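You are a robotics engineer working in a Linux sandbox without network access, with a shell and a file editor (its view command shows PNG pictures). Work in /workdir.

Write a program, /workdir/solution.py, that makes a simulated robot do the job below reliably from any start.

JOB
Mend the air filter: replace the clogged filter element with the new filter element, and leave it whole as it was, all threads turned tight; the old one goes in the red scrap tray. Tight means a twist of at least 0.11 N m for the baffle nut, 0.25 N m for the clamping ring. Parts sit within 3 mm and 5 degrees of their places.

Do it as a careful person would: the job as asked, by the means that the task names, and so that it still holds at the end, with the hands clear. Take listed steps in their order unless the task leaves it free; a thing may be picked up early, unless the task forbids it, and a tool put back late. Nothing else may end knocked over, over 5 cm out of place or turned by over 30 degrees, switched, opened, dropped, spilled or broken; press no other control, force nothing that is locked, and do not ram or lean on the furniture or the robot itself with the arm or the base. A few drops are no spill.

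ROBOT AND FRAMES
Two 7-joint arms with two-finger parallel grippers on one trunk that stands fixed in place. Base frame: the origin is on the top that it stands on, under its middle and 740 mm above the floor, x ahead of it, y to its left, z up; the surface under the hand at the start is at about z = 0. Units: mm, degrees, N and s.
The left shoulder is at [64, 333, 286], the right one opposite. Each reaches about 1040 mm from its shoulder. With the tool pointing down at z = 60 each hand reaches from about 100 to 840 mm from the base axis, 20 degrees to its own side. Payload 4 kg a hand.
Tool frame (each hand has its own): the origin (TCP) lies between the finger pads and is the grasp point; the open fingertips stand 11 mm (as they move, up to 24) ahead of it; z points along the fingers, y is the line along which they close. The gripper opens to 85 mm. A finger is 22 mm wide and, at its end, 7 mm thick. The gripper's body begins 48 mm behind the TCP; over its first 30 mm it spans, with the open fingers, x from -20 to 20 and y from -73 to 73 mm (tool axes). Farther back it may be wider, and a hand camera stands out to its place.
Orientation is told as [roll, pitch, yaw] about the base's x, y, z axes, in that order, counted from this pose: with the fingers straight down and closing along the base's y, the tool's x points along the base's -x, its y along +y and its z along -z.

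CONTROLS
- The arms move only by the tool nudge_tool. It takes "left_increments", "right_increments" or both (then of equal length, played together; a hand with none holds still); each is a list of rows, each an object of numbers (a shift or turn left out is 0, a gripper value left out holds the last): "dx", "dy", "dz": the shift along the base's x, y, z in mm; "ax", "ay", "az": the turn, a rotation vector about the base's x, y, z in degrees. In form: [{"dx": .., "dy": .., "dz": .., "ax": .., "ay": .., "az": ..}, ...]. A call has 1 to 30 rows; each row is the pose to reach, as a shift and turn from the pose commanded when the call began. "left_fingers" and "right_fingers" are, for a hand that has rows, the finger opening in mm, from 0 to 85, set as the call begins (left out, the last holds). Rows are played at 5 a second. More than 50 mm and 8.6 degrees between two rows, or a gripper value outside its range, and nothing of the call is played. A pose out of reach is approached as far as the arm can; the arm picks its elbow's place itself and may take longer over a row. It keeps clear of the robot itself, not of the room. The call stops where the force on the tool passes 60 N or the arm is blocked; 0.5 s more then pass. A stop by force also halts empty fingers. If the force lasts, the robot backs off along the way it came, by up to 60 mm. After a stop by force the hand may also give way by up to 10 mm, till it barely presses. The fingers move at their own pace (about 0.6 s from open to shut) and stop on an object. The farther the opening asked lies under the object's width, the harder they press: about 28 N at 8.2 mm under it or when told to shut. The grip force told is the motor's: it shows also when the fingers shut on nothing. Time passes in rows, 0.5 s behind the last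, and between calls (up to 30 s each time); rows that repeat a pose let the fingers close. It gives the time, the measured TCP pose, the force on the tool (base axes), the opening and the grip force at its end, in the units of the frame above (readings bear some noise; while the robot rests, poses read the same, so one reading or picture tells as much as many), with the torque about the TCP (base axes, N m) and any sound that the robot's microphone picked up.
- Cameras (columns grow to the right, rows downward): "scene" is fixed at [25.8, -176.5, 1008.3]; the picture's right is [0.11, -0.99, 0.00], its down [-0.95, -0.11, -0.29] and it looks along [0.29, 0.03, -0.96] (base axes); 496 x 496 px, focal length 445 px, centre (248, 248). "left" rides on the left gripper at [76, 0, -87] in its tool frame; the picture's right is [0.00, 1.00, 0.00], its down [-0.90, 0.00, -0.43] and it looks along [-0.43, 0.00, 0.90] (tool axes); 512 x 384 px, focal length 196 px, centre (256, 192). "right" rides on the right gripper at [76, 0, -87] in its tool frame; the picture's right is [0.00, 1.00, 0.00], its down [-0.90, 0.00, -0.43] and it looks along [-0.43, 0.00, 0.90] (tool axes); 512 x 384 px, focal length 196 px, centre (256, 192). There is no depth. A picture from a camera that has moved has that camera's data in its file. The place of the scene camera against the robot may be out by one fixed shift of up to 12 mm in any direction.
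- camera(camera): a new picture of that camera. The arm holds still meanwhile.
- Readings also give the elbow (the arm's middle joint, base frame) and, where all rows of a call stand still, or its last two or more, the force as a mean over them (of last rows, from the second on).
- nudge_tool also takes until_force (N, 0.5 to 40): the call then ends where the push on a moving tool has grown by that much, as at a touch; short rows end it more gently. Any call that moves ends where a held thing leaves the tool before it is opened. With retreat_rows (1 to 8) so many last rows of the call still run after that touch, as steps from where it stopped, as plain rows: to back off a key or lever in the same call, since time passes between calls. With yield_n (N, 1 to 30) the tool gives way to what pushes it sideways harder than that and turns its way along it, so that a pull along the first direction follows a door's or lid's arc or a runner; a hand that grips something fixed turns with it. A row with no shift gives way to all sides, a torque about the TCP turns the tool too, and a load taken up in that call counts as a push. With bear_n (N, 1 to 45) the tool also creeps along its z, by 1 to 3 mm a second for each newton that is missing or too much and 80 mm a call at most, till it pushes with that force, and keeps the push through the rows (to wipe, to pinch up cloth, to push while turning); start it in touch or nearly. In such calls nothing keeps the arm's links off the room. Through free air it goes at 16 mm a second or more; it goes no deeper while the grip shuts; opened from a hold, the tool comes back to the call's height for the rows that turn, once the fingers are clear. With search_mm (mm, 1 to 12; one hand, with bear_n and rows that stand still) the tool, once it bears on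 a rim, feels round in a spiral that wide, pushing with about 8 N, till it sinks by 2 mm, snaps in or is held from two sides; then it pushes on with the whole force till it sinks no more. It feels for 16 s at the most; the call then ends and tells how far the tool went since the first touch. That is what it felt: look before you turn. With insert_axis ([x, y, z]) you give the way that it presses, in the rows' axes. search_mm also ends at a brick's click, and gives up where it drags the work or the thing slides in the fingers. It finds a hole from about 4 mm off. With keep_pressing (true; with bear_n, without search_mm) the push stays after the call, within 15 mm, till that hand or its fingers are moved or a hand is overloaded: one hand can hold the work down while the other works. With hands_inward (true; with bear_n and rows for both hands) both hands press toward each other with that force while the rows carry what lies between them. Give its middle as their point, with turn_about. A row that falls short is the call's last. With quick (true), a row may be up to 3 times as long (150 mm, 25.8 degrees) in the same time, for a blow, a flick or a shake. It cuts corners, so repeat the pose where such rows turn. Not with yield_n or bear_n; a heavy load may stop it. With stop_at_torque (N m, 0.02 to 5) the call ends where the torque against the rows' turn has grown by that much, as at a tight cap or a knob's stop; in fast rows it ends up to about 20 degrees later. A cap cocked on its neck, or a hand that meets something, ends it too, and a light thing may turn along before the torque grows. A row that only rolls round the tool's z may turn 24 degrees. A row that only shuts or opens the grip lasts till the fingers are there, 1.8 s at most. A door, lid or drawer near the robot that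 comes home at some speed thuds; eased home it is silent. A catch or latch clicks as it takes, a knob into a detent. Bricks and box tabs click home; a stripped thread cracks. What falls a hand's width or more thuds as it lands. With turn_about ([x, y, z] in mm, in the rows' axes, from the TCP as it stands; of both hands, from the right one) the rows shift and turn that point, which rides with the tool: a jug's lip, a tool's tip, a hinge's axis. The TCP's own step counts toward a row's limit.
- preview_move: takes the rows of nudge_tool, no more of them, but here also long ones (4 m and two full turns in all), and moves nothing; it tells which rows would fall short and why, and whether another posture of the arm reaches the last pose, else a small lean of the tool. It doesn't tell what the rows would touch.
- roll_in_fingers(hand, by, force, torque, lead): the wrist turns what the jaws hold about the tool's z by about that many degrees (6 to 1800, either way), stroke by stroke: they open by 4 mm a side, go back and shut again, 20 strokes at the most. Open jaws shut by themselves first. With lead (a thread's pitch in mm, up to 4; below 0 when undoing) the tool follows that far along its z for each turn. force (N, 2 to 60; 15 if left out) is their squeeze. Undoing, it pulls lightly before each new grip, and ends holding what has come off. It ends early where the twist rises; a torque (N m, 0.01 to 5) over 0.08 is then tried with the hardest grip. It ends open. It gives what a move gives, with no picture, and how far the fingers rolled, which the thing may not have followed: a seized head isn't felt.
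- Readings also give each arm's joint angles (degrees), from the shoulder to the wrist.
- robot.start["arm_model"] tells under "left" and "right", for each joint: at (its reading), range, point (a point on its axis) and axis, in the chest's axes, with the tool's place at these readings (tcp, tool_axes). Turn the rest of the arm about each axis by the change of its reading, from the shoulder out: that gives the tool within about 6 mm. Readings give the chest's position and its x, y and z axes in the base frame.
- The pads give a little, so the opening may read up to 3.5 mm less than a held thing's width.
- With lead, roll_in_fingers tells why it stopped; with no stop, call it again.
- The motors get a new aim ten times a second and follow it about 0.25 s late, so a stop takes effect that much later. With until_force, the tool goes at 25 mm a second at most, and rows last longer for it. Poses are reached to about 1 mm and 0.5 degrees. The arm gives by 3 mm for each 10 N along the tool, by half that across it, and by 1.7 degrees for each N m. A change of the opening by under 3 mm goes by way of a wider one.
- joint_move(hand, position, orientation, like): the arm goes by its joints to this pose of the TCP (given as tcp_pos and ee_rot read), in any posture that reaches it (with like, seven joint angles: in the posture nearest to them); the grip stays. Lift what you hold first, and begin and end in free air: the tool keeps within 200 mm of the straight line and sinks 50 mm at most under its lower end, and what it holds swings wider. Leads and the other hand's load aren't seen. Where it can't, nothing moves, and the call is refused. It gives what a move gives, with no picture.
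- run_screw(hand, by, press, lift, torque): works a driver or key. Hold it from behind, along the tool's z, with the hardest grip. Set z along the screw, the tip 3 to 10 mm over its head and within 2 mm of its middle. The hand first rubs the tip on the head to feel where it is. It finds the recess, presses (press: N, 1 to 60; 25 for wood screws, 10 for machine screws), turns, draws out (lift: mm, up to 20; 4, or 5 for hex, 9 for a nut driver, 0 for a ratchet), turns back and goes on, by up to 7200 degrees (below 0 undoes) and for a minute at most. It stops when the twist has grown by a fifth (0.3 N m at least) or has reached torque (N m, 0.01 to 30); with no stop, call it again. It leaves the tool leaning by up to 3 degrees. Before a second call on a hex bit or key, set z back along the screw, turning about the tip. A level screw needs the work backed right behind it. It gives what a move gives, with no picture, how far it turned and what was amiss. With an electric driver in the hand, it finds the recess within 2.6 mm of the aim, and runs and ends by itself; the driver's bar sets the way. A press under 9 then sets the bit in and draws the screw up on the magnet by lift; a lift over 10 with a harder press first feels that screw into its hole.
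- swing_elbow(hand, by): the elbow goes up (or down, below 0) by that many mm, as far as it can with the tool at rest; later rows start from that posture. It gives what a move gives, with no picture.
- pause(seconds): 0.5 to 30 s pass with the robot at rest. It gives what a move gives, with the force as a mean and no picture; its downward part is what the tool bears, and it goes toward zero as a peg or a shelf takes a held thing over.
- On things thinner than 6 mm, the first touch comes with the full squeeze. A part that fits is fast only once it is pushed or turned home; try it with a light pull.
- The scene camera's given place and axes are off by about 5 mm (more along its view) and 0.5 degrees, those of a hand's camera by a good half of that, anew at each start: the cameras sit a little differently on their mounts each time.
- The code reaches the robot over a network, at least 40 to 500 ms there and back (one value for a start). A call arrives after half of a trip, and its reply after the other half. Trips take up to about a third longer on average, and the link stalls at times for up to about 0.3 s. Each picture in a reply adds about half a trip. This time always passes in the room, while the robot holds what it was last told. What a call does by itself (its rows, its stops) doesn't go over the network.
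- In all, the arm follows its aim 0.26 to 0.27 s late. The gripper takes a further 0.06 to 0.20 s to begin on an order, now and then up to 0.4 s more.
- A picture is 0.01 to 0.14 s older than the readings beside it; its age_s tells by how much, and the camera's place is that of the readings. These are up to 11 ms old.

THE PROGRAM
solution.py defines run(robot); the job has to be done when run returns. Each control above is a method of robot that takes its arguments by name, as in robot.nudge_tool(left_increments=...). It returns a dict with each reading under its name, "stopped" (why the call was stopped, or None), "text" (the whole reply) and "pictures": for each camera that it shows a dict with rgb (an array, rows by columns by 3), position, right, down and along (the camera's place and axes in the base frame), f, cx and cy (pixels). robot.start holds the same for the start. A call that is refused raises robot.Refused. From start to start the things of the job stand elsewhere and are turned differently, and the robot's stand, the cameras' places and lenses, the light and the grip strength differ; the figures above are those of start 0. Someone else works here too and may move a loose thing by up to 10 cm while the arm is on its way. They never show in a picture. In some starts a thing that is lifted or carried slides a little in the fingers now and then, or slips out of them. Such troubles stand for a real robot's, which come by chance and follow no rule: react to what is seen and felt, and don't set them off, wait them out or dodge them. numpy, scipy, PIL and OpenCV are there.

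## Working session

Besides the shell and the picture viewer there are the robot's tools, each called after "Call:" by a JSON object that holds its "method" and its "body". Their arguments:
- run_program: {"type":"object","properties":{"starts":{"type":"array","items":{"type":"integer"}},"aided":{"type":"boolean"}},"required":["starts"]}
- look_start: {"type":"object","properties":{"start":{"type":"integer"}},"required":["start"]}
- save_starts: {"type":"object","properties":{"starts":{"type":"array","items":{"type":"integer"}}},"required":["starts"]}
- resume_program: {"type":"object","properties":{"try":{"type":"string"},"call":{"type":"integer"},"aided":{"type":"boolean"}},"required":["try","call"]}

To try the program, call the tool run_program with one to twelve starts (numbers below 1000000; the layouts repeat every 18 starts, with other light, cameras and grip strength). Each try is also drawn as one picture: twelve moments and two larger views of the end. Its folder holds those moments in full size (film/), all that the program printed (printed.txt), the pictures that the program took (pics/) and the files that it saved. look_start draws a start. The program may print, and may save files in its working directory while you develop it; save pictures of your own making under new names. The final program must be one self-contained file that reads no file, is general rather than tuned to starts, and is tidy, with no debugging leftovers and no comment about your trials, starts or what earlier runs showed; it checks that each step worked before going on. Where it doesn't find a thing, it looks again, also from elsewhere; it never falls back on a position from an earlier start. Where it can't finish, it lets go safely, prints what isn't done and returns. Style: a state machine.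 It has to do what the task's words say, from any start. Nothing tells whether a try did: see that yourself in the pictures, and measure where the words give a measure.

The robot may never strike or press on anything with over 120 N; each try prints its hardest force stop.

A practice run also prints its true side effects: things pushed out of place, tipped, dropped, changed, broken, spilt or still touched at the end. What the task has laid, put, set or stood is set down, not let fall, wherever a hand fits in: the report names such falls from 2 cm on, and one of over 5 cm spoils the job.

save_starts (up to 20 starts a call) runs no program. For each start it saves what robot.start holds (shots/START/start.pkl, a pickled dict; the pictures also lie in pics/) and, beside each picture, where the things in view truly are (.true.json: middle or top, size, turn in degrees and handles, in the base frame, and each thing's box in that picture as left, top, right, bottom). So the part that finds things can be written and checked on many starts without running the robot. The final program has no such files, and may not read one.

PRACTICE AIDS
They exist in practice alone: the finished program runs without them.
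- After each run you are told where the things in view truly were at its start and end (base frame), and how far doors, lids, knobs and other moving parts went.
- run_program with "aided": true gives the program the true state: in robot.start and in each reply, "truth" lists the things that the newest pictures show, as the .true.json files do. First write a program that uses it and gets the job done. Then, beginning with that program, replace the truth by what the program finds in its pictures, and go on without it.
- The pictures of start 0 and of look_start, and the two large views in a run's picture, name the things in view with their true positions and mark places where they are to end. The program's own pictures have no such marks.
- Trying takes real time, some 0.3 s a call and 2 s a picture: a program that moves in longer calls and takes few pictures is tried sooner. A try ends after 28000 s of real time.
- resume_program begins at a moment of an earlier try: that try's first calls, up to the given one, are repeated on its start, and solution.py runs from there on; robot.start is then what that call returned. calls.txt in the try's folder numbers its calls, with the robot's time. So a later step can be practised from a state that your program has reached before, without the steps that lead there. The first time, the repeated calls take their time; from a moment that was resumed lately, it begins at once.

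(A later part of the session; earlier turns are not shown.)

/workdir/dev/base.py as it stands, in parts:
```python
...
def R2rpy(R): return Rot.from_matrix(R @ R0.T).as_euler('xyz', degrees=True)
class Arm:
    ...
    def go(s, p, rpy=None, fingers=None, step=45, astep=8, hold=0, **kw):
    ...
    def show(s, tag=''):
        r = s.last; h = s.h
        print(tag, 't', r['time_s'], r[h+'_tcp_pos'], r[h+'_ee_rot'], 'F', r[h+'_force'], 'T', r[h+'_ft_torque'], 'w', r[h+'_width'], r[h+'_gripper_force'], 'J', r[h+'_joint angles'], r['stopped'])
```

Call:
{"method": "run_program", "body": {"starts": [0], "aided": true}}

```text
start 0: the program ran to its end; ended at 24 s after 19 calls; force stops 0; side effects: none; picture: runs/002_start0/film.png
truly, at the start (base frame, mm): new filter element middle [288.0, -291.0, 16.0], turned 36.0 degrees; filter bowl middle [200.0, -250.0, 111.0], turned -90.0 degrees; bowl guard middle [200.0, -250.0, 97.0], turned -90.0 degrees; baffle nut middle [200.0, -250.0, 106.0], turned -90.0 degrees; clamping ring middle [200.0, -250.0, 68.0], turned -90.0 degrees; red scrap tray top [260.0, -385.0, 4.0], turned -90.0 degrees; scrap tray middle [260.0, -385.0, 13.0], turned -90.0 degrees; leaflet middle [509.0, -246.0, 133.0], turned -93.0 degrees
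truly, at the end (base frame, mm): new filter element middle [288.0, -291.0, 16.0], turned 36.0 degrees; filter bowl middle [200.0, -250.0, 111.0], turned -90.0 degrees; bowl guard middle [200.0, -250.0, 97.0], turned -90.0 degrees; baffle nut middle [200.0, -250.0, 106.0], turned -90.0 degrees; clamping ring middle [200.0, -250.0, 68.0], turned -90.0 degrees; clogged filter element middle [200.0, -250.0, 80.0], turned -90.0 degrees; red scrap tray top [260.0, -385.0, 4.0], turned -90.0 degrees; blue tube plug middle [189.0, -53.0, 7.0], turned -90.0 degrees; black tube plug middle [241.0, -44.0, 7.0], turned -90.0 degrees; black tube plug middle [137.0, -41.0, 7.0], turned -90.0 degrees; blue tube plug middle [85.0, -51.0, 7.0], turned -90.0 degrees; scrap tray middle [260.0, -385.0, 13.0], turned -90.0 degrees; leaflet middle [509.0, -246.0, 133.0], turned -93.0 degrees
, -0.7, 0.2] T [0.0, -0.01, -0.04] w 85.3 0.2 J [61.9, 35.8, 3.0, 66.6, -1.7, 77.6, 121.0] None
 t 16.9 [202.0, -248.6, 249.8] [0.0, -0.1, 0.0] F [-0.3, -0.2, 0.1] T [0.01, -0.06, 0.01] w 85.3 0.1 J [77.3, 42.3, 2.8, 54.6, -1.9, 83.1, 105.0] None
 t 18.2 [198.6, -249.2, 194.7] [0.0, -0.1, -0.1] F [0.9, 0.2, 0.8] T [-0.01, 0.03, 0.02] w 85.3 0.0 J [77.4, 44.0, 2.0, 61.6, -1.4, 74.4, 104.5] None
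 t 22.4 [199.9, -249.8, 195.0] [0.1, 0.1, -90.1] F [0.0, -0.4, 0.3] T [0.02, -0.02, 0.02] w 85.3 0.1 J [59.2, 50.4, -41.5, 59.8, 31.3, 79.9, 175.4] None
 t 24.0 [200.1, -170.5, 195.5] [-29.9, -0.2, -90.0] F [0.1, 0.8, -0.1] T [0.0, 0.03, -0.02] w 85.3 0.3 J [31.1, 65.6, -77.9, 68.1, 33.2, 85.6, 175.4] None
taken
[{'name': 'new filter element', 'centre': [288.0, -291.0, 16.0], 'size': [26.0, 26.0, 32.0], 'yaw': 36.0, 'tilt': 0, 'foot_top_z': [0.0, 32.0]}, {'name': 'filter bowl', 'centre': [200.0, -250.0, 111.0], 'size': [51.0, 51.0, 102.0], 'yaw': -90.0, 'tilt': 0, 'foot_top_z': [60.0, 162.0]}, {'name': 'bowl guard', 'centre': [200.0, -250.0, 97.0], 'size': [51.0, 51.0, 52.0], 'yaw': -90.0, 'tilt': 0, 'foot_top_z': [71.0, 123.0]}, {'name': 'baffle nut', 'centre': [200.0, -250.0, 106.0], 'size': [31.0, 31.0, 20.0], 'yaw': -90.0, 'tilt': 0, 'foot_top_z': [96.0, 116.0]}, {'name': 'clamping ring', 'centre': [200.0, -250.0, 68.0], 'size': [60.0, 60.0, 19.0], 'yaw': -90.0, 'tilt': 0, 'foot_top_z': [59.0, 78.0]}, {'name': 'clogged filter element', 'centre': [200.0, -250.0, 80.0], 'size': [26.0, 26.0, 32.0], 'yaw': -90.0, 'tilt': 0, 'foot_top_z': [64.0, 96.0]}, {'name': 'red scrap tray', 'top': [260.0, -385.0, 4.0], 'size': [84.0, 104.0], 'yaw': -90.0}, {'name': 'blue tube plug', 'centre': [189.0, -53.0, 7.0], 'size': [14.0, 16.0, 48.0], 'yaw': -90.0, 'tilt': 90, 'foot_top_z': [0.0, 14.0]}, {'name': 'black tube plug', 'centre': [241.0, -44.0, 7.0], 'size': [14.0, 16.0, 48.0], 'yaw': -90.0, 'tilt': 90, 'foot_top_z': [0.0, 14.0]}, {'name': 'black tube plug', 'centre': [137.0, -41.0, 7.0], 'size': [14.0, 16.0, 48.0], 'yaw': -90.0, 'tilt': 90, 'foot_top_z': [0.0, 14.0]}, {'name': 'blue tube plug', 'centre': [85.0, -51.0, 7.0], 'size': [14.0, 16.0, 48.0], 'yaw': -90.0, 'tilt': 90, 'foot_top_z':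 [0.0, 14.0]}, {'name': 'scrap tray', 'centre': [260.0, -385.0, 13.0], 'size': [90.0, 110.0, 25.0], 'yaw': -90.0, 'tilt': 0, 'foot_top_z': [0.0, 25.0]}, {'name': 'leaflet', 'centre': [509.0, -246.0, 133.0], 'size': [420.0, 193.0, 265.0], 'yaw': -93.0, 'tilt': 0, 'foot_top_z': [0.0, 265.0]}]
```

```bash
cd /workdir; ls runs/002_start0 runs/002_start0/pics; head -c 3500 runs/002_start0/printed.txt; cat runs/002_start0/calls.txt
cat > dev/mont.py <<'EOF'
import sys
from PIL import Image, ImageDraw
import os
def mont(files, cols=2, scale=2, out='/tmp/m.png', crop=None):
    ims=[Image.open(f).convert('RGB') for f in files]
    if crop: ims=[i.crop(crop) for i in ims]
    ims=[i.resize((int(i.width*scale),int(i.height*scale)),Image.LANCZOS) for i in ims]
    w=max(i.width for i in ims);h=max(i.height for i in ims)
    W=Image.new('RGB',(w*cols,h*((len(ims)+cols-1)//cols)))
    for k,i in enumerate(ims):
        ImageDraw.Draw(i).text((3,3),'/'.join(files[k].split('/')[-3::2]),fill=(255,255,0))
        W.paste(i,(w*(k%cols),h*(k//cols)))
    W.save(out)
if __name__=='__main__':
    a=sys.argv[1:]
    crop=None
    if a[0].startswith('crop='): crop=tuple(map(int,a.pop(0)[5:].split(',')))
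    mont(a[3:],int(a[1]),float(a[2]),a[0],crop)
EOF
```

```text
runs/002_start0:
calls.txt
film
film.png
pics
printed.txt
solution.py

runs/002_start0/pics:
000_left.json
000_left.png
000_right.json
000_right.png
000_scene.json
000_scene.png
003_left.json
003_left.png
006_left.json
006_left.png
008_left.json
008_left.png
010_left.json
010_left.png
013_left.json
013_left.png
015_left.json
015_left.png
017_left.json
017_left.png
020_left.json
020_left.png
022_left.json
022_left.png
time_s: 2.3
left_tcp_pos: [377.7, -248.8, 299.5]
left_ee_rot: [0.0, 0.0, 0.0]
left_force: [0.0, -0.1, -0.2]
left_ft_torque: [0.02, 0.0, 0.02]
left_width: 85.3
left_gripper_force: 0.0
left_joint angles: [61.2, 62.8, 2.0, 2.6, -1.9, 114.6, 118.9]
left_elbow: [244.0, 7.5, 478.1]
right_tcp_pos: [350.6, -459.2, 367.0]
right_ee_rot: [0.0, 0.0, 0.0]
right_force: [-0.8, -1.1, 0.6]
right_ft_torque: [0.03, -0.01, 0.01]
right_width: 85.0
right_gripper_force: 0.1
right_joint angles: [-20.5, 0.5, 3.8, 95.0, 0.0, 84.5, -155.8]
right_elbow: [61.0, -336.6, 706.7]
left joints allow a turn about the tool's z of: [50.0, -290.0]
chest position: [0.2, 0.1, 285.7]
chest axes: [[1.0, 0.0, 0.0], [0.0, 1.0, 0.0], [0.0, 0.0, 1.0]]
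dict_keys(['stopped', 'text', 'time_s', 'left_tcp_pos', 'left_ee_rot', 'left_force', 'left_ft_torque', 'left_width', 'left_gripper_force', 'left_joint angles', 'left_elbow', 'right_tcp_pos', 'right_ee_rot', 'right_force', 'right_ft_torque', 'right_width', 'right_gripper_force', 'right_joint angles', 'right_elbow', "left joints allow a turn about the tool's z of", 'chest position', 'chest axes', 'truth', 'pictures']) dict_keys([])
 t 4.8 [421.4, -149.3, 199.4] [0.0, -24.9, 0.1] F [0.3, 0.5, -0.2] T [-0.01, 0.0, 0.0] w 85.3 0.1 J [71.4, 36.9, 12.5, 80.4, 18.1, 52.8, 108.1] None
 t 7.7 [422.9, -340.2, 200.0] [0.0, -25.2, 0.0] F [0.1, 0.0, -0.1] T [-0.01, 0.02, 0.02] w 85.3 0.1 J [71.2, 73.4, 14.2, 2.5, 9.7, 94.8, 113.4] None
 t 9.3 [400.1, -340.6, 111.9] [0.1, -25.2, 0.1] F [-0.4, 0.2, 0.4] T [0.02, 0.03, 0.02] w 85.3 0.1 J [75.8, 68.6, 14.2, 30.3, 11.1, 73.8, 106.0] None
 t 12.0 [402.7, -152.5, 109.1] [0.1, -25.0, 0.0] F [0.6, -0.6, -0.6] T [-0.01, 0.01, -0.04] w 85.3 0.1 J [76.5, 43.7, 17.3, 87.6, 16.7, 40.4, 103.2] None
 t 14.5 [332.9, -151.6, 250.1] [0.0, -0.1, -0.1] F [1.2, -0.7, 0.2] T [0.0, -0.01, -0.04] w 85.3 0.2 J [61.9, 35.8, 3.0, 66.6, -1.7, 77.6, 121.0] None
 t 16.9 [202.0, -248.6, 249.8] [0.0, -0.1, 0.0] F [-0.3, -0.2, 0.1] T [0.01, -0.06, 0.01] w 85.3 0.1 J [77.3, 42.3, 2.8, 54.6, -1.9, 83.1, 105.0] None
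 t 18.2 [198.6, -249.2, 194.7] [0.0, -0.1, -0.1] F [0.9, 0.2, 0.8] T [-0.01, 0.03, 0.02] w 85.3 0.0 J [77.4, 44.0, 2.0, 61.6, -1.4, 74.4, 104.5] None
 t 22.4 [199.9, -249.8, 195.0] [0.1, 0.1, -90.1] F [0.0, -0.4, 0.3] T [0.02, -0.02, 0.02] w 85.3 0.1 J [59.2, 50.4, -41.5, 59.8, 31.3, 79.9, 175.4] None
 t 24.0 [200.1, -170.5, 195.5] [-29.9, -0.2, -90.0] F [0.1, 0.8, -0.1] T [0.0, 0.03, -0.02] w 85.3 0.3 J [31.1, 65.6, -77.9, 68.1, 33.2, 85.6, 175.4] None
taken
[{'name': 'new filter element', 'centre': [288.0, -291.0, 16.0], 'size': [26.0, 26.0, 32.0], 'yaw': 36.0, 'tilt': 0, 'foot_top_z': [0.0, 32.0]}, {'name': 'filter bowl', 'centre': [200.0, -250.0, 111.0], 'size': [51.0, 51.0, 102.0], 'yaw': -90.0, 'tilt': 0, 'foot_top_z': [60.0, 162.0]}, {'name': 'bowl guard', 'centre': [200.0, -250.0, 97.0], 'size': [51.0, 51.0, 52.0], 'yaw': -90.0, 'tilt': 0, 'foot_top_z': [71.0, 123.0]}, {'name': 'baffle nut', 'centre': [200.0, -250.0, 106.0], 'size': [31.0, 31.0, 20.0], 'yaw': -90.0, 'tilt': 0, 'foot_top_z': [96.0, 116.0]}, {'name': 'clamping ring', 'centre': [200.0, -250.0, 68.0], 'size': [60.0, 60.0, 19.0], 'yaw': -90.0, 'tilt': 0, 'foot_top_z': [59.0, 78.0]}, {'name': 'clogged filter element', 'centre': [200.0, -250.0, 80.0], 'size': [26.0, 26.0, 32.0], 'yaw': -90.0, 'tilt': 0, 'foot_top_z': [64.0, 96.0]}, {'name': 'red scrap tray', 'top': [260.0, -385.0, 4.0], 'size': [84.0, 104.0], 'yaw': -90.0}, {'name': 'blue tube plug', 'cent1 2.3 s nudge_tool
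2 4.8 s nudge_tool
3 4.9 s camera
4 7.7 s nudge_tool
5 7.9 s camera
6 9.3 s nudge_tool
7 9.4 s camera
8 12.0 s nudge_tool
9 12.1 s camera
10 14.5 s nudge_tool
11 14.6 s camera
12 16.9 s nudge_tool
13 17.1 s camera
14 18.2 s nudge_tool
15 18.3 s camera
16 22.4 s nudge_tool
17 22.5 s camera
18 24.0 s nudge_tool
19 24.1 s camera
```

```bash
cd /workdir; P=runs/002_start0/pics; python3 dev/mont.py /tmp/m.png 2 2 $P/003_left.png $P/006_left.png $P/008_left.png $P/010_left.png;  python3 dev/mont.py /tmp/m2.png 2 2 $P/015_left.png $P/017_left.png $P/020_left.png $P/022_left.png
```

```text
(no output)
```

View /tmp/m.png

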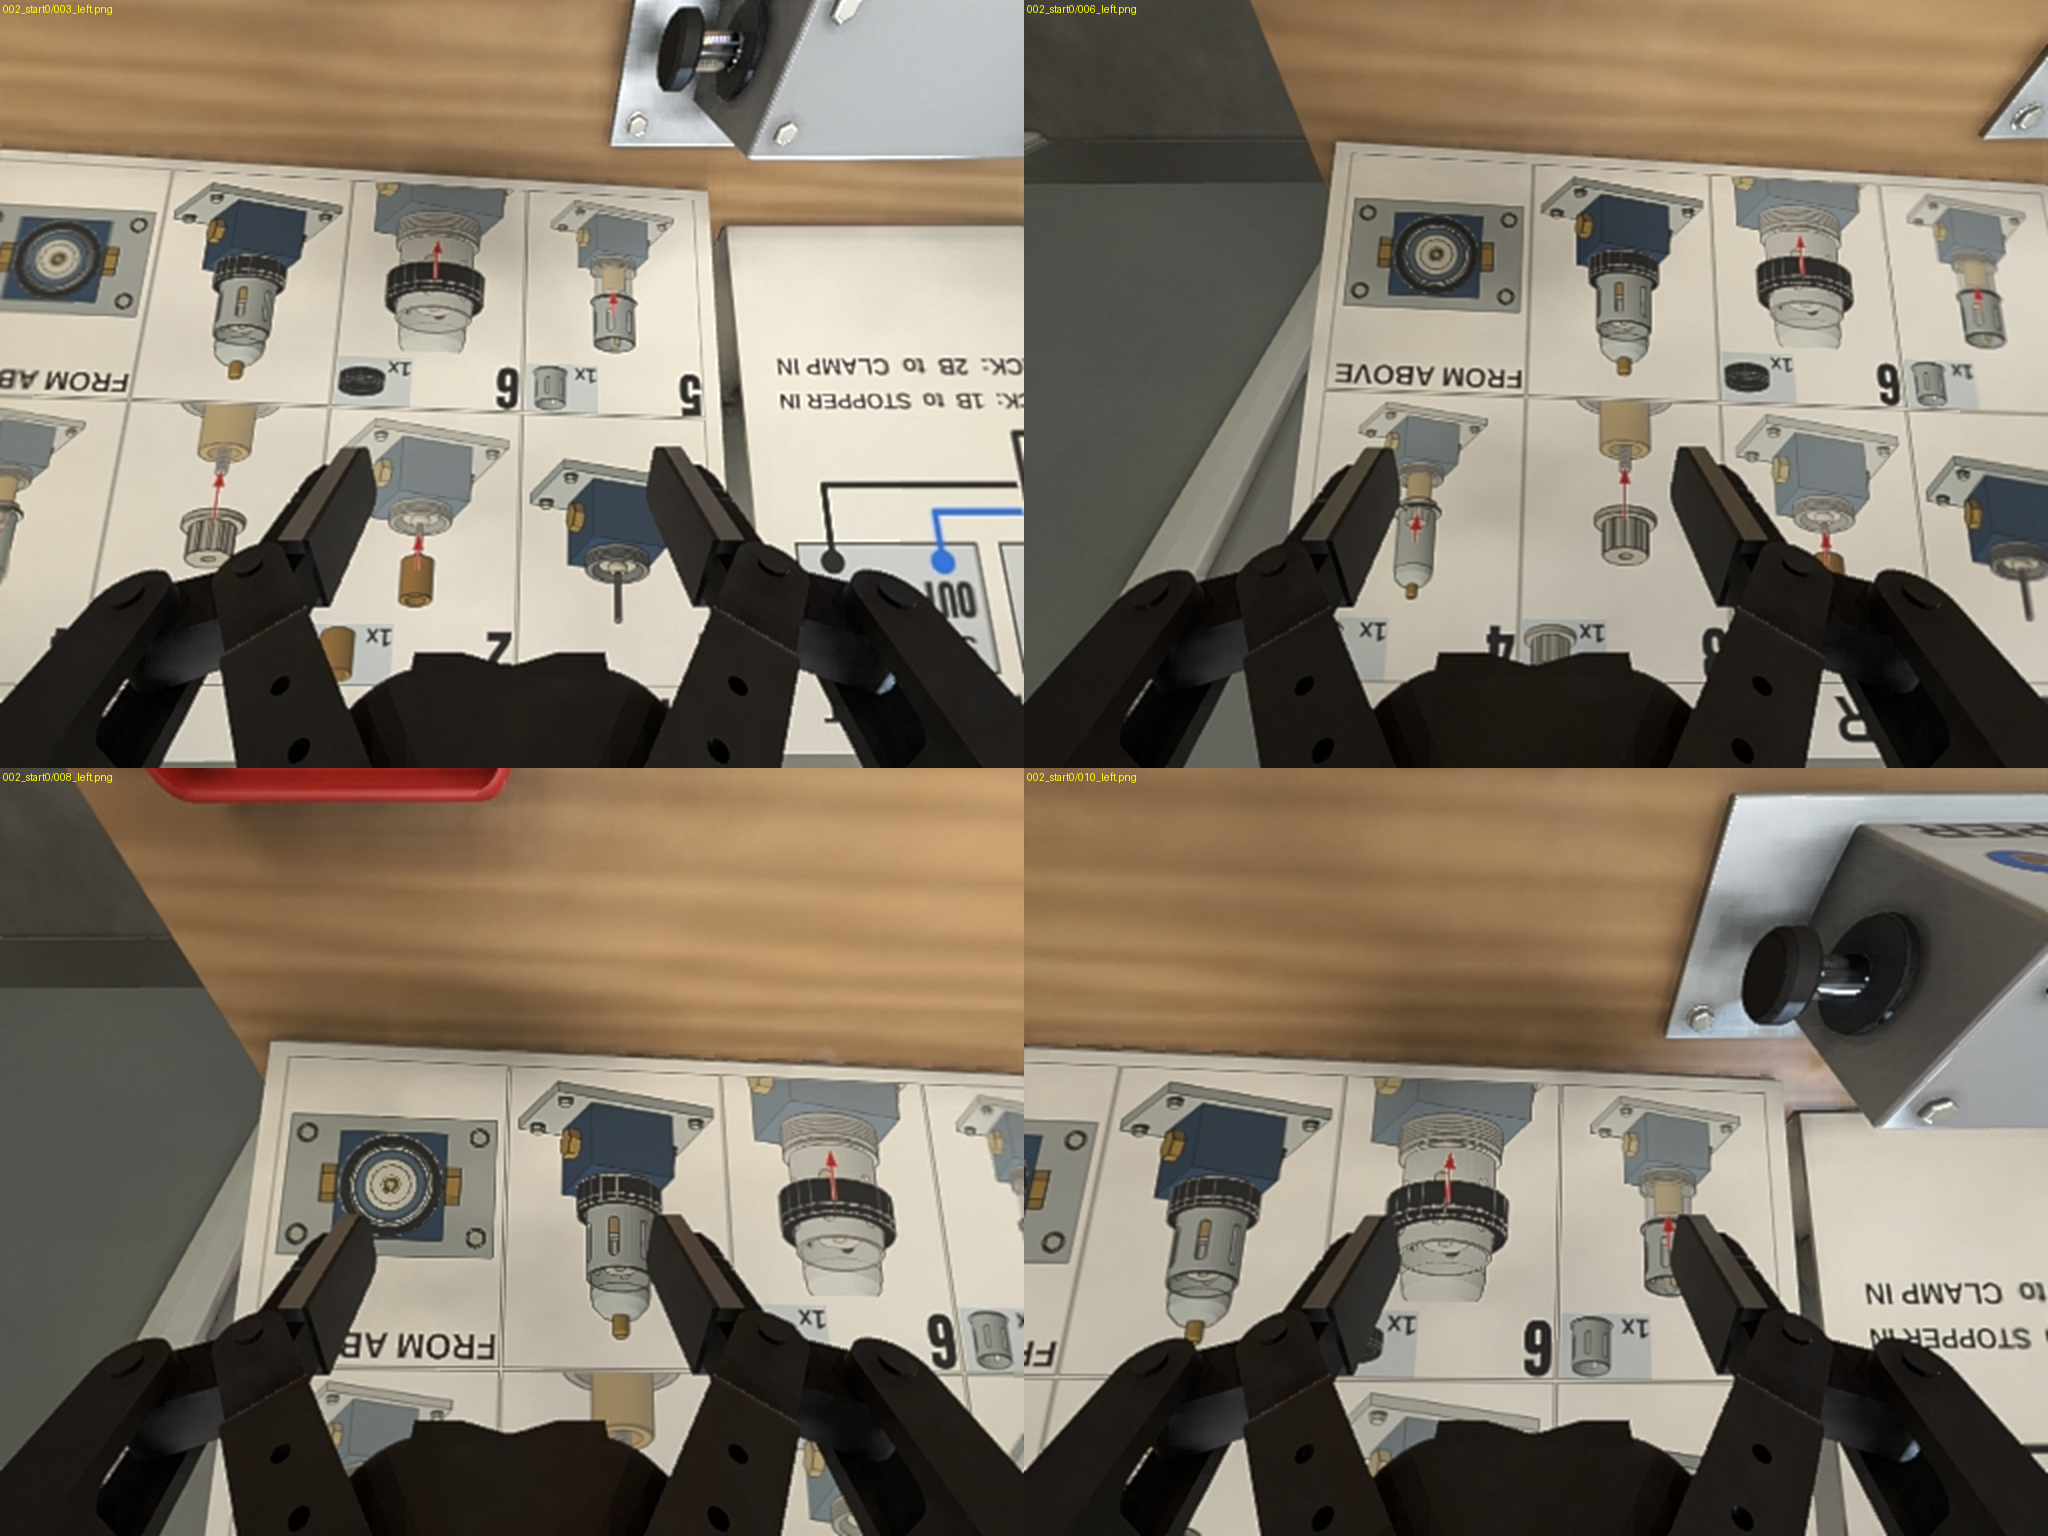

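View /tmp/m2.png

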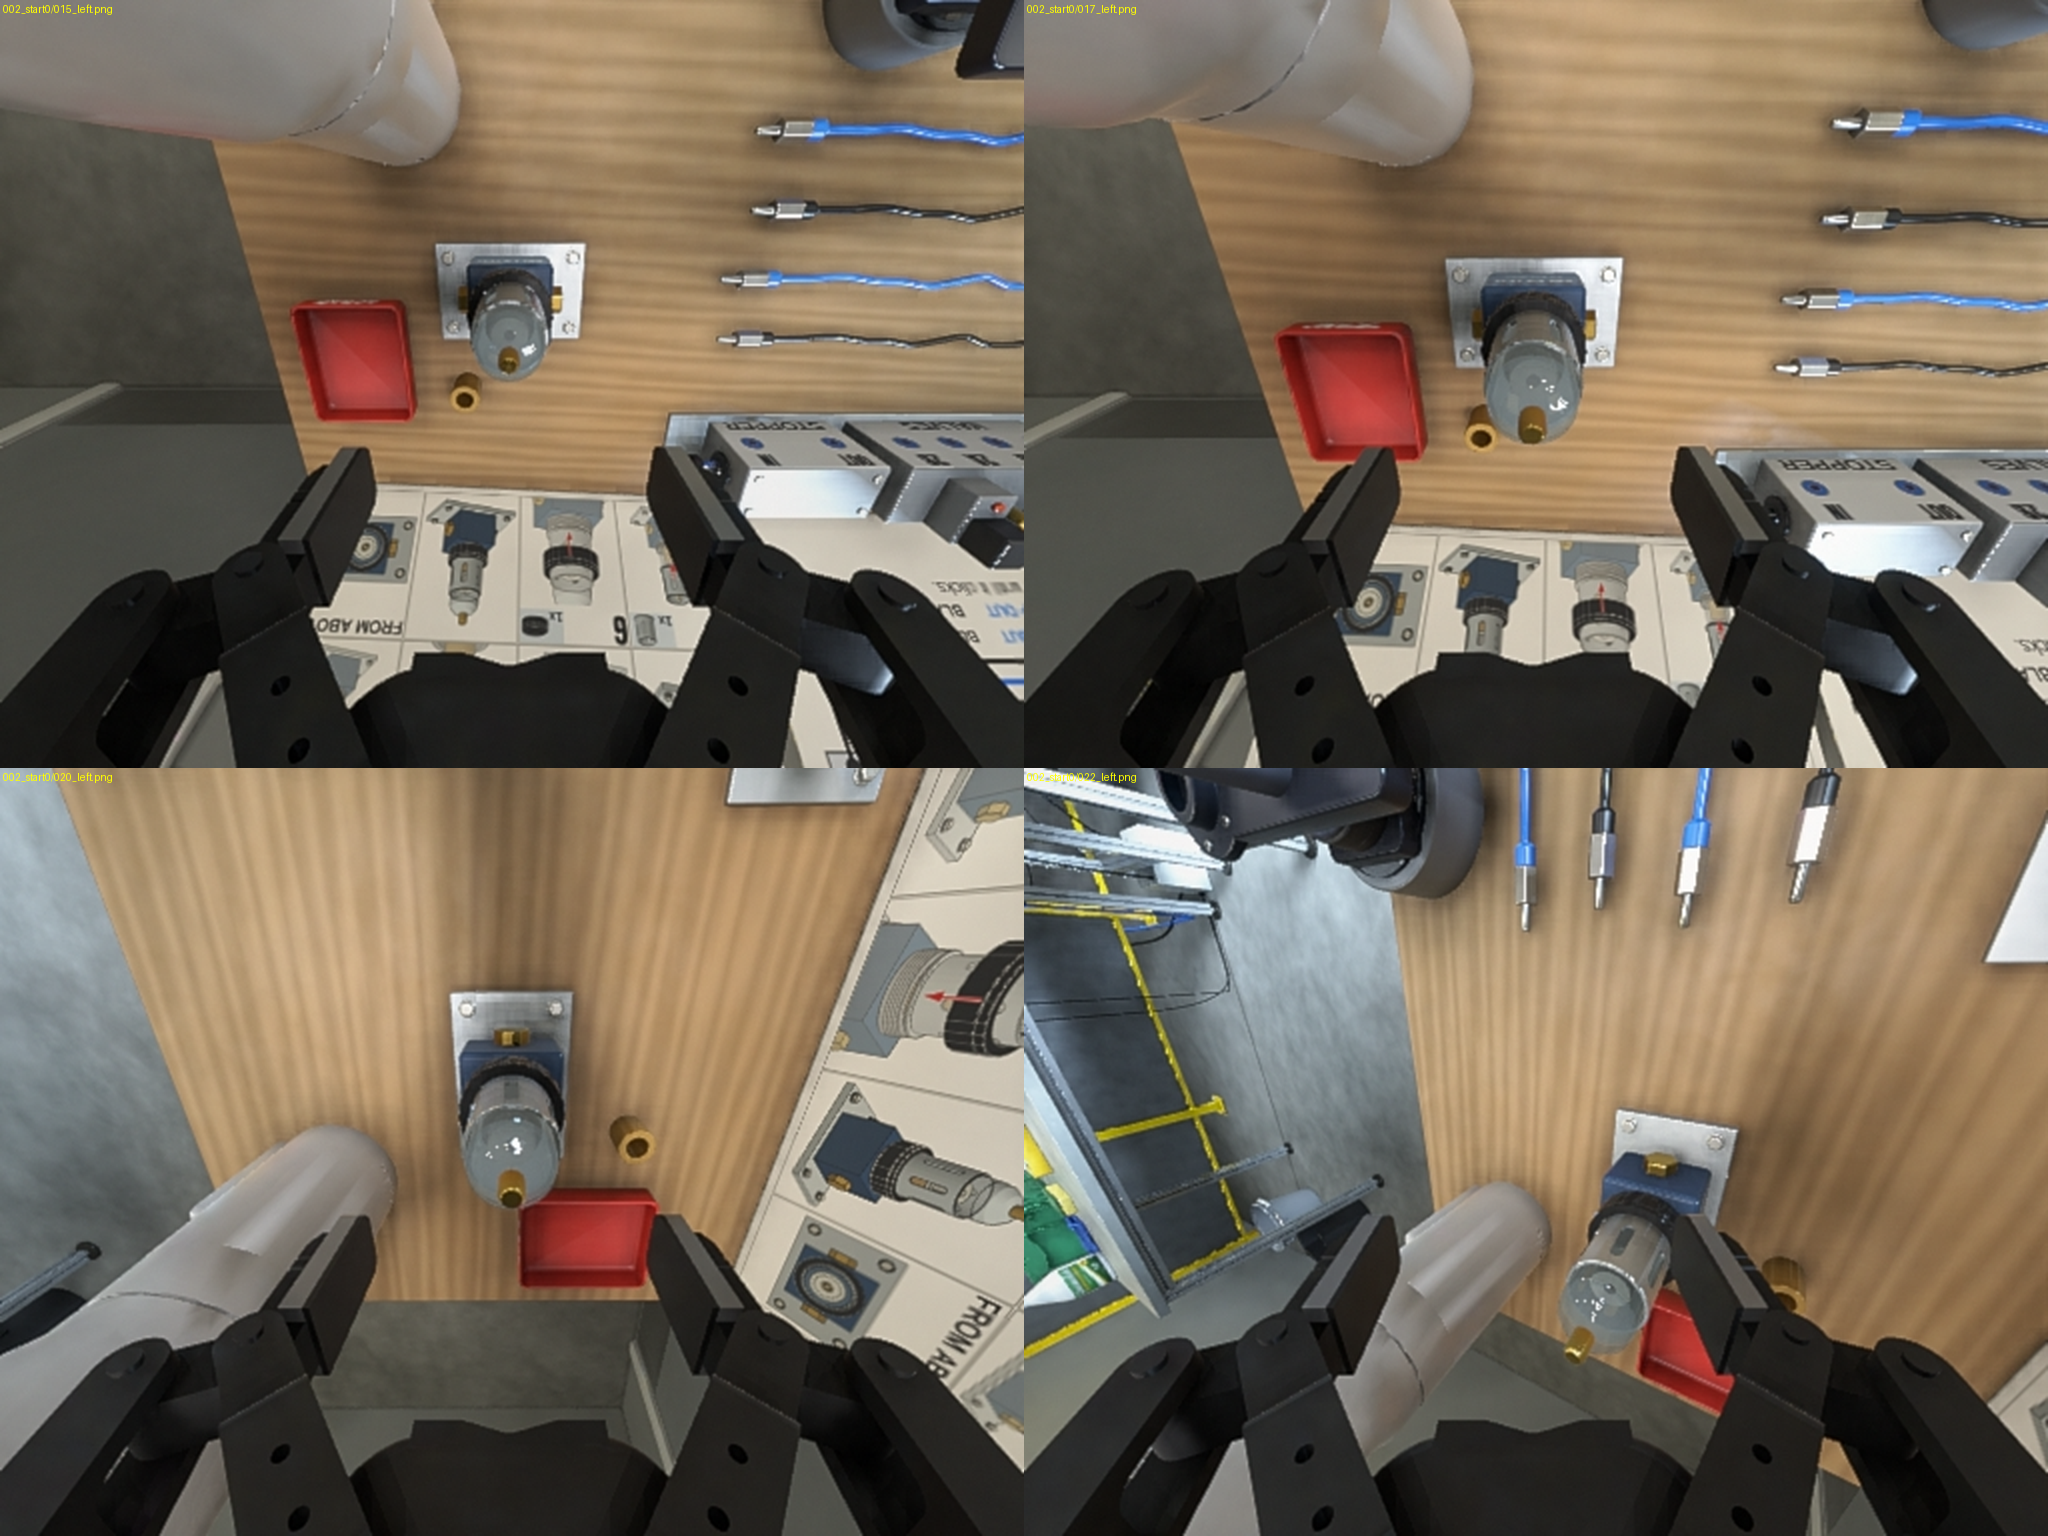

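```bash
cd /workdir; cat > dev/kin.py <<'EOF'
import numpy as np, pickle
from scipy.spatial.transform import Rotation as Rot
from scipy.optimize import least_squares
d=pickle.load(open('/workdir/shots/0/start.pkl','rb'))
M=d['arm_model']; C=np.array(d['chest position'])
def fk(q,h='left'):
    m=M[h]; R=np.eye(3); t=np.zeros(3); pts=[]
    for a,p,ax,qq in zip(m['at'],m['point'],m['axis'],q):
        p=np.array(p); ax=np.array(ax); ax=ax/np.linalg.norm(ax)
        pts.append(R@p+t+C)
        Ri=Rot.from_rotvec(ax*np.radians(qq-a)).as_matrix()
        t=t+R@(p-Ri@p); R=R@Ri
    return R@np.array(m['tcp'])+t+C, R@np.array(m['tool_axes']).T, np.array(pts)
def ik(p,R,q0,h='left',w=0.02):
    lo,hi=np.array(M[h]['range']).T
    def f(q):
        a,B,_=fk(q,h)
        return np.r_[a-p, Rot.from_matrix(B@R.T).as_rotvec(degrees=True)*5, w*(q-q0)]
    s=least_squares(f,np.clip(q0,lo+1,hi-1),bounds=(lo,hi))
    return s.x, np.linalg.norm(s.fun[:6])
def side(phi,th):
    phi,th=np.radians([phi,th]); u=np.array([np.cos(phi),np.sin(phi),0]); up=np.array([0,0,1.])
    z=-np.sin(th)*u-np.cos(th)*up; x=-np.cos(th)*u+np.sin(th)*up
    return np.c_[x,np.cross(z,x),z]
if __name__=='__main__':
    np.set_printoptions(precision=0,suppress=True,linewidth=200)
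    for y in (-200,-250,-350):
      for th in (65,80):
        print('y',y,'th',th)
        for sg in (1,-1):
            q=np.array([65,25,0,130,0,-45,15.])
            for phi in (range(80,131,15) if sg>0 else range(65,-11,-15)):
                q,e=ik(np.array([200,y,68.]),side(phi,th),q)
                pts=fk(q)[2]
                print('  ',phi,q,round(e,1),'elbow',pts[3],'wrist',pts[5])
EOF
python3 dev/kin.py
```

```text
y -200 th 65
   80 [ 48.  58.  -7. 129.  44. -66.  10.] 0.0 elbow [302.  68. 509.] wrist [249.  76. 199.]
   95 [ 58.  60.  -9. 136.  17. -77.  14.] 0.0 elbow [259.  25. 497.] wrist [176.  79. 199.]
   110 [ 68.  62. -16. 137. -11. -85.  11.] 0.0 elbow [203. -10. 488.] wrist [104.  64. 199.]
   125 [ 76.  62. -23. 132. -37. -86.  10.] 0.0 elbow [154. -28. 486.] wrist [ 39.  30. 199.]
   65 [ 47.  57.   1. 118.  70. -64.  -5.] 0.0 elbow [304.  72. 512.] wrist [319.  54. 199.]
   50 [ 48.  59.   6. 105.  91. -69. -18.] 0.0 elbow [305.  64. 500.] wrist [380.  15. 199.]
   35 [ 50.  63.   9.  89. 106. -79. -27.] 0.0 elbow [306.  46. 475.] wrist [430. -39. 199.]
   20 [ 52.  69.  10.  72. 116. -90. -33.] 0.0 elbow [305.  24. 438.] wrist [ 464. -104.  199.]
   5 [  54.   76.   11.   52.  123. -103.  -38.] 0.0 elbow [303.   2. 389.] wrist [ 479. -176.  199.]
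   -10 [  54.   86.    1.   25.  134. -117.  -47.] 0.0 elbow [309.  -8. 313.] wrist [ 476. -249.  199.]
y -200 th 80
   80 [ 46.  72.  -5. 127.  50. -88.  17.] 0.0 elbow [341.  47. 419.] wrist [253. 100. 122.]
   95 [  52.   76.  -13.  134.   27. -101.   25.] 0.0 elbow [319.  13. 386.] wrist [174. 104. 122.]
   110 [  58.   82.  -27.  135.    3. -113.   29.] 0.0 elbow [288. -18. 347.] wrist [ 96.  86. 122.]
   125 [  71.   80.  -30.  129.  -27. -117.   15.] 0.0 elbow [198. -60. 360.] wrist [ 25.  50. 122.]
   65 [ 44.  69.   1. 115.  71. -82.   4.] 0.0 elbow [347.  61. 435.] wrist [329.  76. 122.]
   50 [ 45.  70.   6. 101.  88. -85. -10.] 0.0 elbow [341.  53. 431.] wrist [396.  33. 122.]
   35 [ 47.  73.   9.  84. 100. -92. -22.] 0.0 elbow [336.  37. 408.] wrist [450. -25. 122.]
   20 [  50.   78.   10.   65.  108. -103.  -31.] 0.0 elbow [331.  19. 370.] wrist [486. -96. 122.]
   5 [  52.   87.   11.   41.  112. -115.  -41.] 0.0 elbow [324.   3. 310.] wrist [ 504. -174.  122.]
   -10 [  45.   98.  -56.   20.  175. -117.  -61.] 20.5 elbow [359.  39. 229.] wrist [ 491. -229.  131.]
y -250 th 65
   80 [ 52.  58.  -8. 122.  41. -60.   5.] 0.0 elbow [283.  53. 510.] wrist [249.  26. 199.]
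   95 [ 62.  58.  -9. 128.  14. -69.  10.] 0.0 elbow [232.  17. 508.] wrist [176.  29. 199.]
   110 [ 72.  59. -12. 129. -13. -74.  10.] 0.0 elbow [174. -11. 504.] wrist [104.  14. 199.]
   125 [ 81.  59. -17. 123. -39. -75.  12.] 0.0 elbow [124. -26. 501.] wrist [ 39. -20. 199.]
   65 [ 52.  58.   1. 111.  68. -61. -11.] 0.0 elbow [284.  51. 508.] wrist [319.   4. 199.]
   50 [ 52.  61.   6.  97.  89. -68. -24.] 0.0 elbow [289.  42. 490.] wrist [380. -35. 199.]
   35 [ 53.  66.   9.  81. 104. -79. -34.] 0.0 elbow [293.  25. 458.] wrist [430. -89. 199.]
   20 [ 55.  72.  11.  61. 113. -92. -41.] 0.0 elbow [296.   5. 412.] wrist [ 464. -154.  199.]
   5 [  56.   82.   12.   36.  118. -107.  -49.] 0.0 elbow [298. -12. 342.] wrist [ 479. -226.  199.]
   -10 [  54.   94.  -47.    9.  175. -117.  -60.] 19.7 elbow [316.  -3. 258.] wrist [ 467. -274.  206.]
y -250 th 80
   80 [ 51.  70.  -5. 120.  45. -83.  11.] 0.0 elbow [313.  26. 429.] wrist [253.  50. 122.]
   95 [ 57.  73. -12. 127.  21. -93.  18.] 0.0 elbow [283.  -4. 411.] wrist [174.  54. 122.]
   110 [  63.   76.  -23.  127.   -3. -103.   22.] 0.0 elbow [248. -32. 388.] wrist [ 96.  36. 122.]
   125 [  69.   79.  -34.  121.  -24. -109.   24.] 0.0 elbow [215. -53. 367.] wrist [ 25.  -0. 122.]
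   65 [ 49.  69.   1. 109.  67. -80.  -2.] 0.0 elbow [322.  37. 436.] wrist [329.  26. 122.]
   50 [ 50.  71.   6.  94.  84. -84. -16.] 0.0 elbow [322.  31. 424.] wrist [396. -17. 122.]
   35 [ 51.  75.   9.  76.  96. -92. -28.] 0.0 elbow [321.  17. 393.] wrist [450. -75. 122.]
   20 [  52.   82.   11.   53.  104. -103.  -40.] 0.0 elbow [319.   3. 342.] wrist [ 486. -146.  122.]
   5 [  52.   96.    6.   16.  109. -117.  -59.] 0.0 elbow [322.   4. 242.] wrist [ 504. -223.  122.]
   -10 [  50.  100.  -59.   12.  175. -117.  -64.] 44.5 elbow [336.  18. 221.] wrist [ 481. -248.  141.]
y -350 th 65
   80 [ 57.  60. -11. 105.  40. -47.  -2.] 0.0 elbow [262.  27. 496.] wrist [249. -74. 199.]
   95 [ 69.  59.  -7. 111.  11. -53.   4.] 0.0 elbow [195.  -3. 505.] wrist [176. -71. 199.]
   110 [ 80.  59.  -5. 110. -17. -55.   8.] 0.0 elbow [127. -22. 506.] wrist [104. -86. 199.]
   125 [ 89.  60.  -6. 104. -44. -56.  16.] 0.0 elbow [ 74. -33. 499.] wrist [  39. -120.  199.]
   65 [ 61.  62.   3.  94.  68. -56. -26.] 0.0 elbow [245.  10. 486.] wrist [319. -96. 199.]
   50 [ 60.  66.   9.  79.  88. -67. -39.] 0.0 elbow [257.  -1. 455.] wrist [ 380. -135.  199.]
   35 [ 60.  73.  12.  59.  99. -80. -49.] 0.0 elbow [269. -15. 406.] wrist [ 430. -189.  199.]
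   20 [ 58.  85.  15.  27. 105. -97. -62.] 0.0 elbow [285. -24. 318.] wrist [ 464. -254.  199.]
   5 [  59.   95.  102.    2.   18. -108.  -73.] 33.3 elbow [288. -21. 241.] wrist [ 460. -282.  208.]
   -10 [  61.   95.  135.    2.  -11. -113.  -67.] 78.2 elbow [278. -28. 247.] wrist [ 441. -296.  224.]
y -350 th 80
   80 [ 58.  70.  -6. 105.  39. -72.   1.] 0.0 elbow [271.  -3. 432.] wrist [253. -50. 122.]
   95 [ 65.  70. -10. 111.  14. -78.   9.] 0.0 elbow [229. -27. 431.] wrist [174. -46. 122.]
   110 [ 73.  71. -16. 110. -10. -83.  15.] 0.0 elbow [184. -48. 423.] wrist [ 96. -64. 122.]
   125 [ 79.  73. -23. 103. -32. -87.  21.] 0.0 elbow [144. -63. 410.] wrist [  25. -100.  122.]
   65 [ 57.  71.   2.  93.  62. -73. -15.] 0.0 elbow [279.  -2. 424.] wrist [329. -74. 122.]
   50 [ 57.  75.   7.  76.  79. -80. -30.] 0.0 elbow [287.  -7. 396.] wrist [ 396. -117.  122.]
   35 [ 57.  82.  11.  54.  89. -91. -45.] 0.0 elbow [294. -15. 343.] wrist [ 450. -175.  122.]
   20 [  54.  101.   14.    5.   90. -104.  -71.] 0.2 elbow [308.  -1. 206.] wrist [ 486. -246.  122.]
   5 [  57.  101.  112.    2.   -6. -110.  -73.] 50.3 elbow [297.  -8. 201.] wrist [ 476. -259.  140.]
   -10 [  59.  100.  137.    2.  -26. -116.  -70.] 99.3 elbow [289. -15. 210.] wrist [ 460. -274.  160.]
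```

View /workdir/runs/002_start0/film.png

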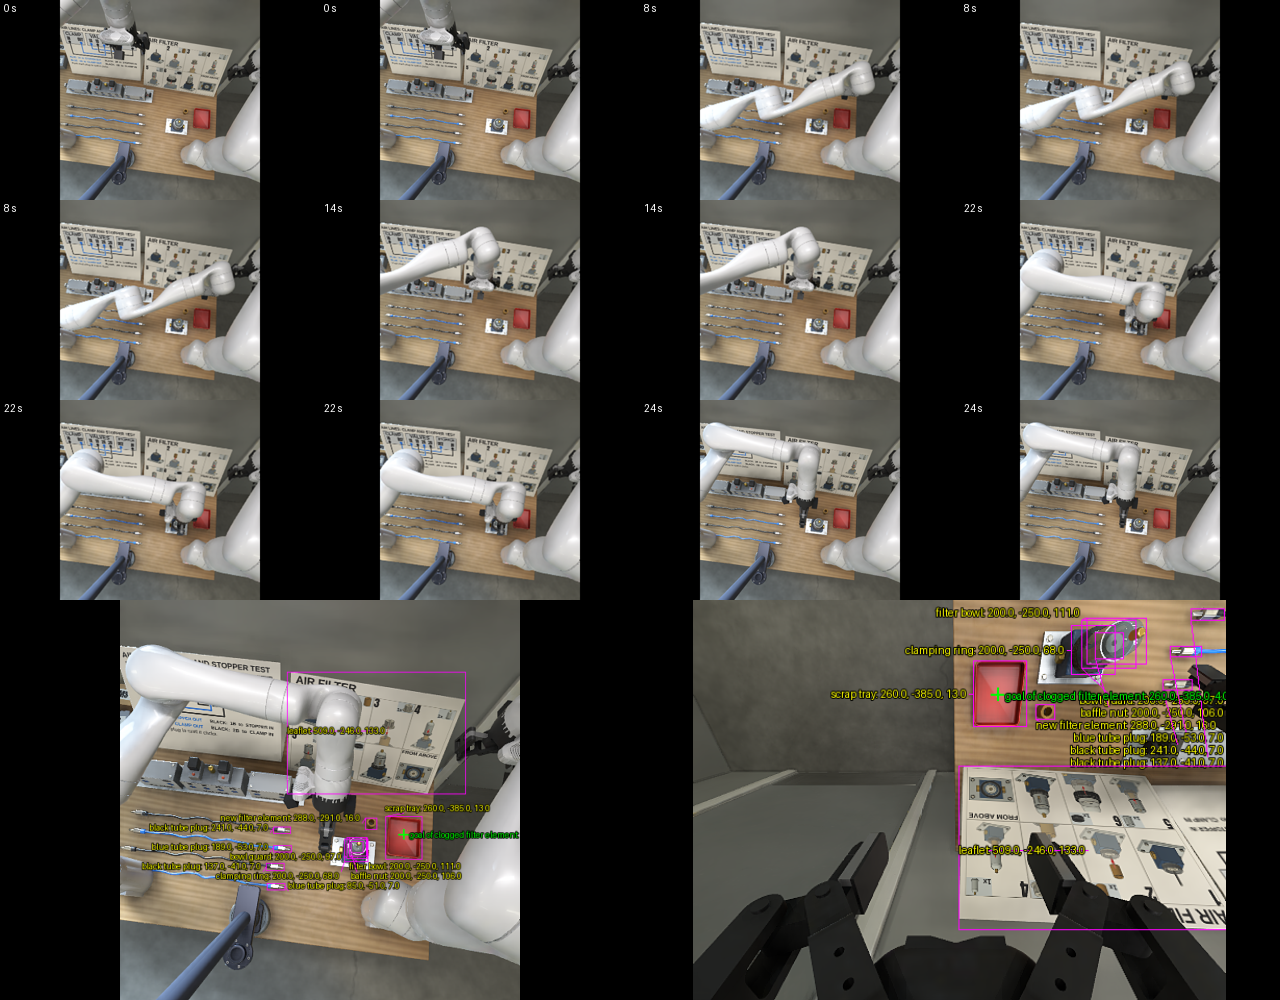

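```bash
cd /workdir; cat >> dev/base.py <<'EOF'
def side(phi,th):
    phi,th=np.radians([phi,th]); u=np.array([np.cos(phi),np.sin(phi),0]); up=np.array([0,0,1.])
    z=-np.sin(th)*u-np.cos(th)*up; x=-np.cos(th)*u+np.sin(th)*up
    return np.c_[x,np.cross(z,x),z]
def U(phi): return np.array([np.cos(np.radians(phi)), np.sin(np.radians(phi)), 0])
def tr(rep, names=('ring','guard','bowl','nut','element')):
    return ' | '.join(f"{t['name'].split()[0][:3]}{t['name'].split()[-1][:4]} {t['centre']} y{t['yaw']} t{t['tilt']}" for t in rep.get('truth',[]) if any(n in t['name'] for n in names))
EOF
cat > dev/e2.py <<'EOF'
def run(robot):
    L = Arm(robot, 'left')
    c = np.array([200,-250,0.]); Z=np.array([0,0,1.])
    L.go([260,-120,280],[0,0,70]); L.show()
    L.go(c+U(75)*110+Z*130, R2rpy(side(75,72)), astep=6); L.show()
    robot.camera(camera='left')
    L.go(c+U(75)*60+Z*75, R2rpy(side(75,80))); L.show()
    robot.camera(camera='left')
    L.go(c+U(40)*60+Z*75, R2rpy(side(40,72))); L.show()
    robot.camera(camera='left')
    L.go(c+U(40)*0+Z*70, R2rpy(side(40,72)), step=10, until_force=8); L.show()
    robot.camera(camera='left');robot.camera(camera='scene');robot.camera(camera='right')
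    L.go(L.p, fingers=50, hold=5); L.show('grip')
    r=robot.camera(camera='left'); print(tr(r))
    for phi in list(range(42,52,2))+list(range(55,111,11)):
        L.go(c+Z*70, R2rpy(side(phi,72)), astep=3, hold=2); L.show(phi); print(tr(L.last))
    r=robot.camera(camera='left'); print(tr(r));robot.camera(camera='scene')
    L.go(L.p, fingers=85, hold=3); L.show('open')
    r=robot.camera(camera='left'); print(tr(r))
EOF
cat dev/base.py dev/e2.py > solution.py
```

```text
(no output)
```

Call:
{"method": "run_program", "body": {"starts": [0], "aided": true}}

```text
start 0: the program ran to its end; ended at 37 s after 28 calls; force stops 0; side effects: none; picture: runs/003_start0/film.png
truly, at the start (base frame, mm): new filter element middle [288.0, -291.0, 16.0], turned 36.0 degrees; filter bowl middle [200.0, -250.0, 111.0], turned -90.0 degrees; bowl guard middle [200.0, -250.0, 97.0], turned -90.0 degrees; baffle nut middle [200.0, -250.0, 106.0], turned -90.0 degrees; clamping ring middle [200.0, -250.0, 68.0], turned -90.0 degrees; red scrap tray top [260.0, -385.0, 4.0], turned -90.0 degrees; scrap tray middle [260.0, -385.0, 13.0], turned -90.0 degrees; leaflet middle [509.0, -246.0, 133.0], turned -93.0 degrees
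truly, at the end (base frame, mm): new filter element middle [288.0, -291.0, 16.0], turned 36.0 degrees; filter bowl middle [200.0, -250.0, 111.0], turned -90.0 degrees; bowl guard middle [200.0, -250.0, 97.0], turned -90.0 degrees; baffle nut middle [200.0, -250.0, 106.0], turned -90.0 degrees; clamping ring middle [200.0, -250.0, 69.0], turned -8.0 degrees; clogged filter element middle [200.0, -250.0, 80.0], turned -90.0 degrees; red scrap tray top [260.0, -385.0, 4.0], turned -90.0 degrees; scrap tray middle [260.0, -385.0, 13.0], turned -90.0 degrees; black tube plug middle [241.0, -44.0, 7.0], turned -90.0 degrees; black tube plug middle [137.0, -41.0, 7.0], turned -90.0 degrees; blue tube plug middle [85.0, -51.0, 7.0], turned -90.0 degrees; leaflet middle [509.0, -246.0, 133.0], turned -93.0 degrees
owl [200.0, -250.0, 111.0] y-90.0 t0 | bowguar [200.0, -250.0, 97.0] y-90.0 t0 | bafnut [200.0, -250.0, 106.0] y-90.0 t0 | claring [200.0, -250.0, 68.0] y-91.0 t0 | cloelem [200.0, -250.0, 80.0] y-90.0 t0
77 t 27.1 [198.9, -234.1, 64.1] [0.7, 70.9, 78.5] F [-7.5, 33.9, 2.3] T [-0.04, -0.17, 0.47] w 79.5 17.1 J [73.8, 66.1, 26.0, 123.6, -136.9, 92.0, 166.8] None
newelem [288.0, -291.0, 16.0] y36.0 t0 | filbowl [200.0, -250.0, 111.0] y-90.0 t0 | bowguar [200.0, -250.0, 97.0] y-90.0 t0 | bafnut [200.0, -250.0, 106.0] y-90.0 t0 | claring [200.0, -250.0, 68.0] y-92.0 t0 | cloelem [200.0, -250.0, 80.0] y-90.0 t0
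88 t 29.1 [199.9, -241.0, 64.5] [-1.6, 71.0, 87.4] F [-3.1, 18.8, -3.2] T [-0.08, -0.35, 0.52] w 75.6 12.0 J [81.5, 66.6, 24.5, 128.7, -155.3, 91.8, 164.8] None
newelem [288.0, -291.0, 16.0] y36.0 t0 | filbowl [200.0, -250.0, 111.0] y-90.0 t0 | bowguar [200.0, -250.0, 97.0] y-90.0 t0 | bafnut [200.0, -250.0, 106.0] y-90.0 t0 | claring [200.0, -250.0, 68.0] y-97.0 t0 | cloelem [200.0, -250.0, 80.0] y-90.0 t0
99 t 30.9 [204.1, -246.0, 67.4] [-1.0, 71.6, 98.4] F [4.1, 6.0, -3.6] T [-0.05, -0.15, 0.03] w 70.1 8.1 J [90.5, 67.1, 24.1, 130.7, -173.3, 88.7, 159.1] None
newelem [288.0, -291.0, 16.0] y36.0 t0 | filbowl [200.0, -250.0, 111.0] y-90.0 t0 | bowguar [200.0, -250.0, 97.0] y-90.0 t0 | bafnut [200.0, -250.0, 106.0] y-90.0 t0 | claring [200.0, -250.0, 68.0] y-97.0 t0 | cloelem [200.0, -250.0, 80.0] y-90.0 t0
110 t 32.0 [204.2, -245.8, 68.2] [-0.8, 72.1, 100.3] F [2.2, 8.1, -1.8] T [-0.24, -0.27, -0.29] w 68.9 7.2 J [78.2, 64.6, 6.6, 130.4, -174.8, 87.4, 175.4] None
newelem [288.0, -291.0, 16.0] y36.0 t0 | filbowl [200.0, -250.0, 111.0] y-90.0 t0 | bowguar [200.0, -250.0, 97.0] y-90.0 t0 | bafnut [200.0, -250.0, 106.0] y-90.0 t0 | claring [200.0, -250.0, 68.0] y-97.0 t0 | cloelem [200.0, -250.0, 80.0] y-90.0 t0
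newelem [288.0, -291.0, 16.0] y36.0 t0 | filbowl [200.0, -250.0, 111.0] y-90.0 t0 | bowguar [200.0, -250.0, 97.0] y-90.0 t0 | bafnut [200.0, -250.0, 106.0] y-90.0 t0 | claring [200.0, -250.0, 68.0] y-97.0 t0 | cloelem [200.0, -250.0, 80.0] y-90.0 t0
open t 36.4 [204.2, -245.4, 68.4] [-2.0, 72.4, 99.1] F [0.1, -1.2, -0.1] T [0.0, -0.02, 0.01] w 85.2 0.1 J [78.3, 64.8, 6.7, 130.5, -175.0, 88.0, 175.7] None
newelem [288.0, -291.0, 16.0] y36.0 t0 | filbowl [200.0, -250.0, 111.0] y-90.0 t0 | bowguar [200.0, -250.0, 97.0] y-90.0 t0 | bafnut [200.0, -250.0, 106.0] y-90.0 t0 | claring [200.0, -250.0, 69.0] y-8.0 t0 | cloelem [200.0, -250.0, 80.0] y-90.0 t0
```

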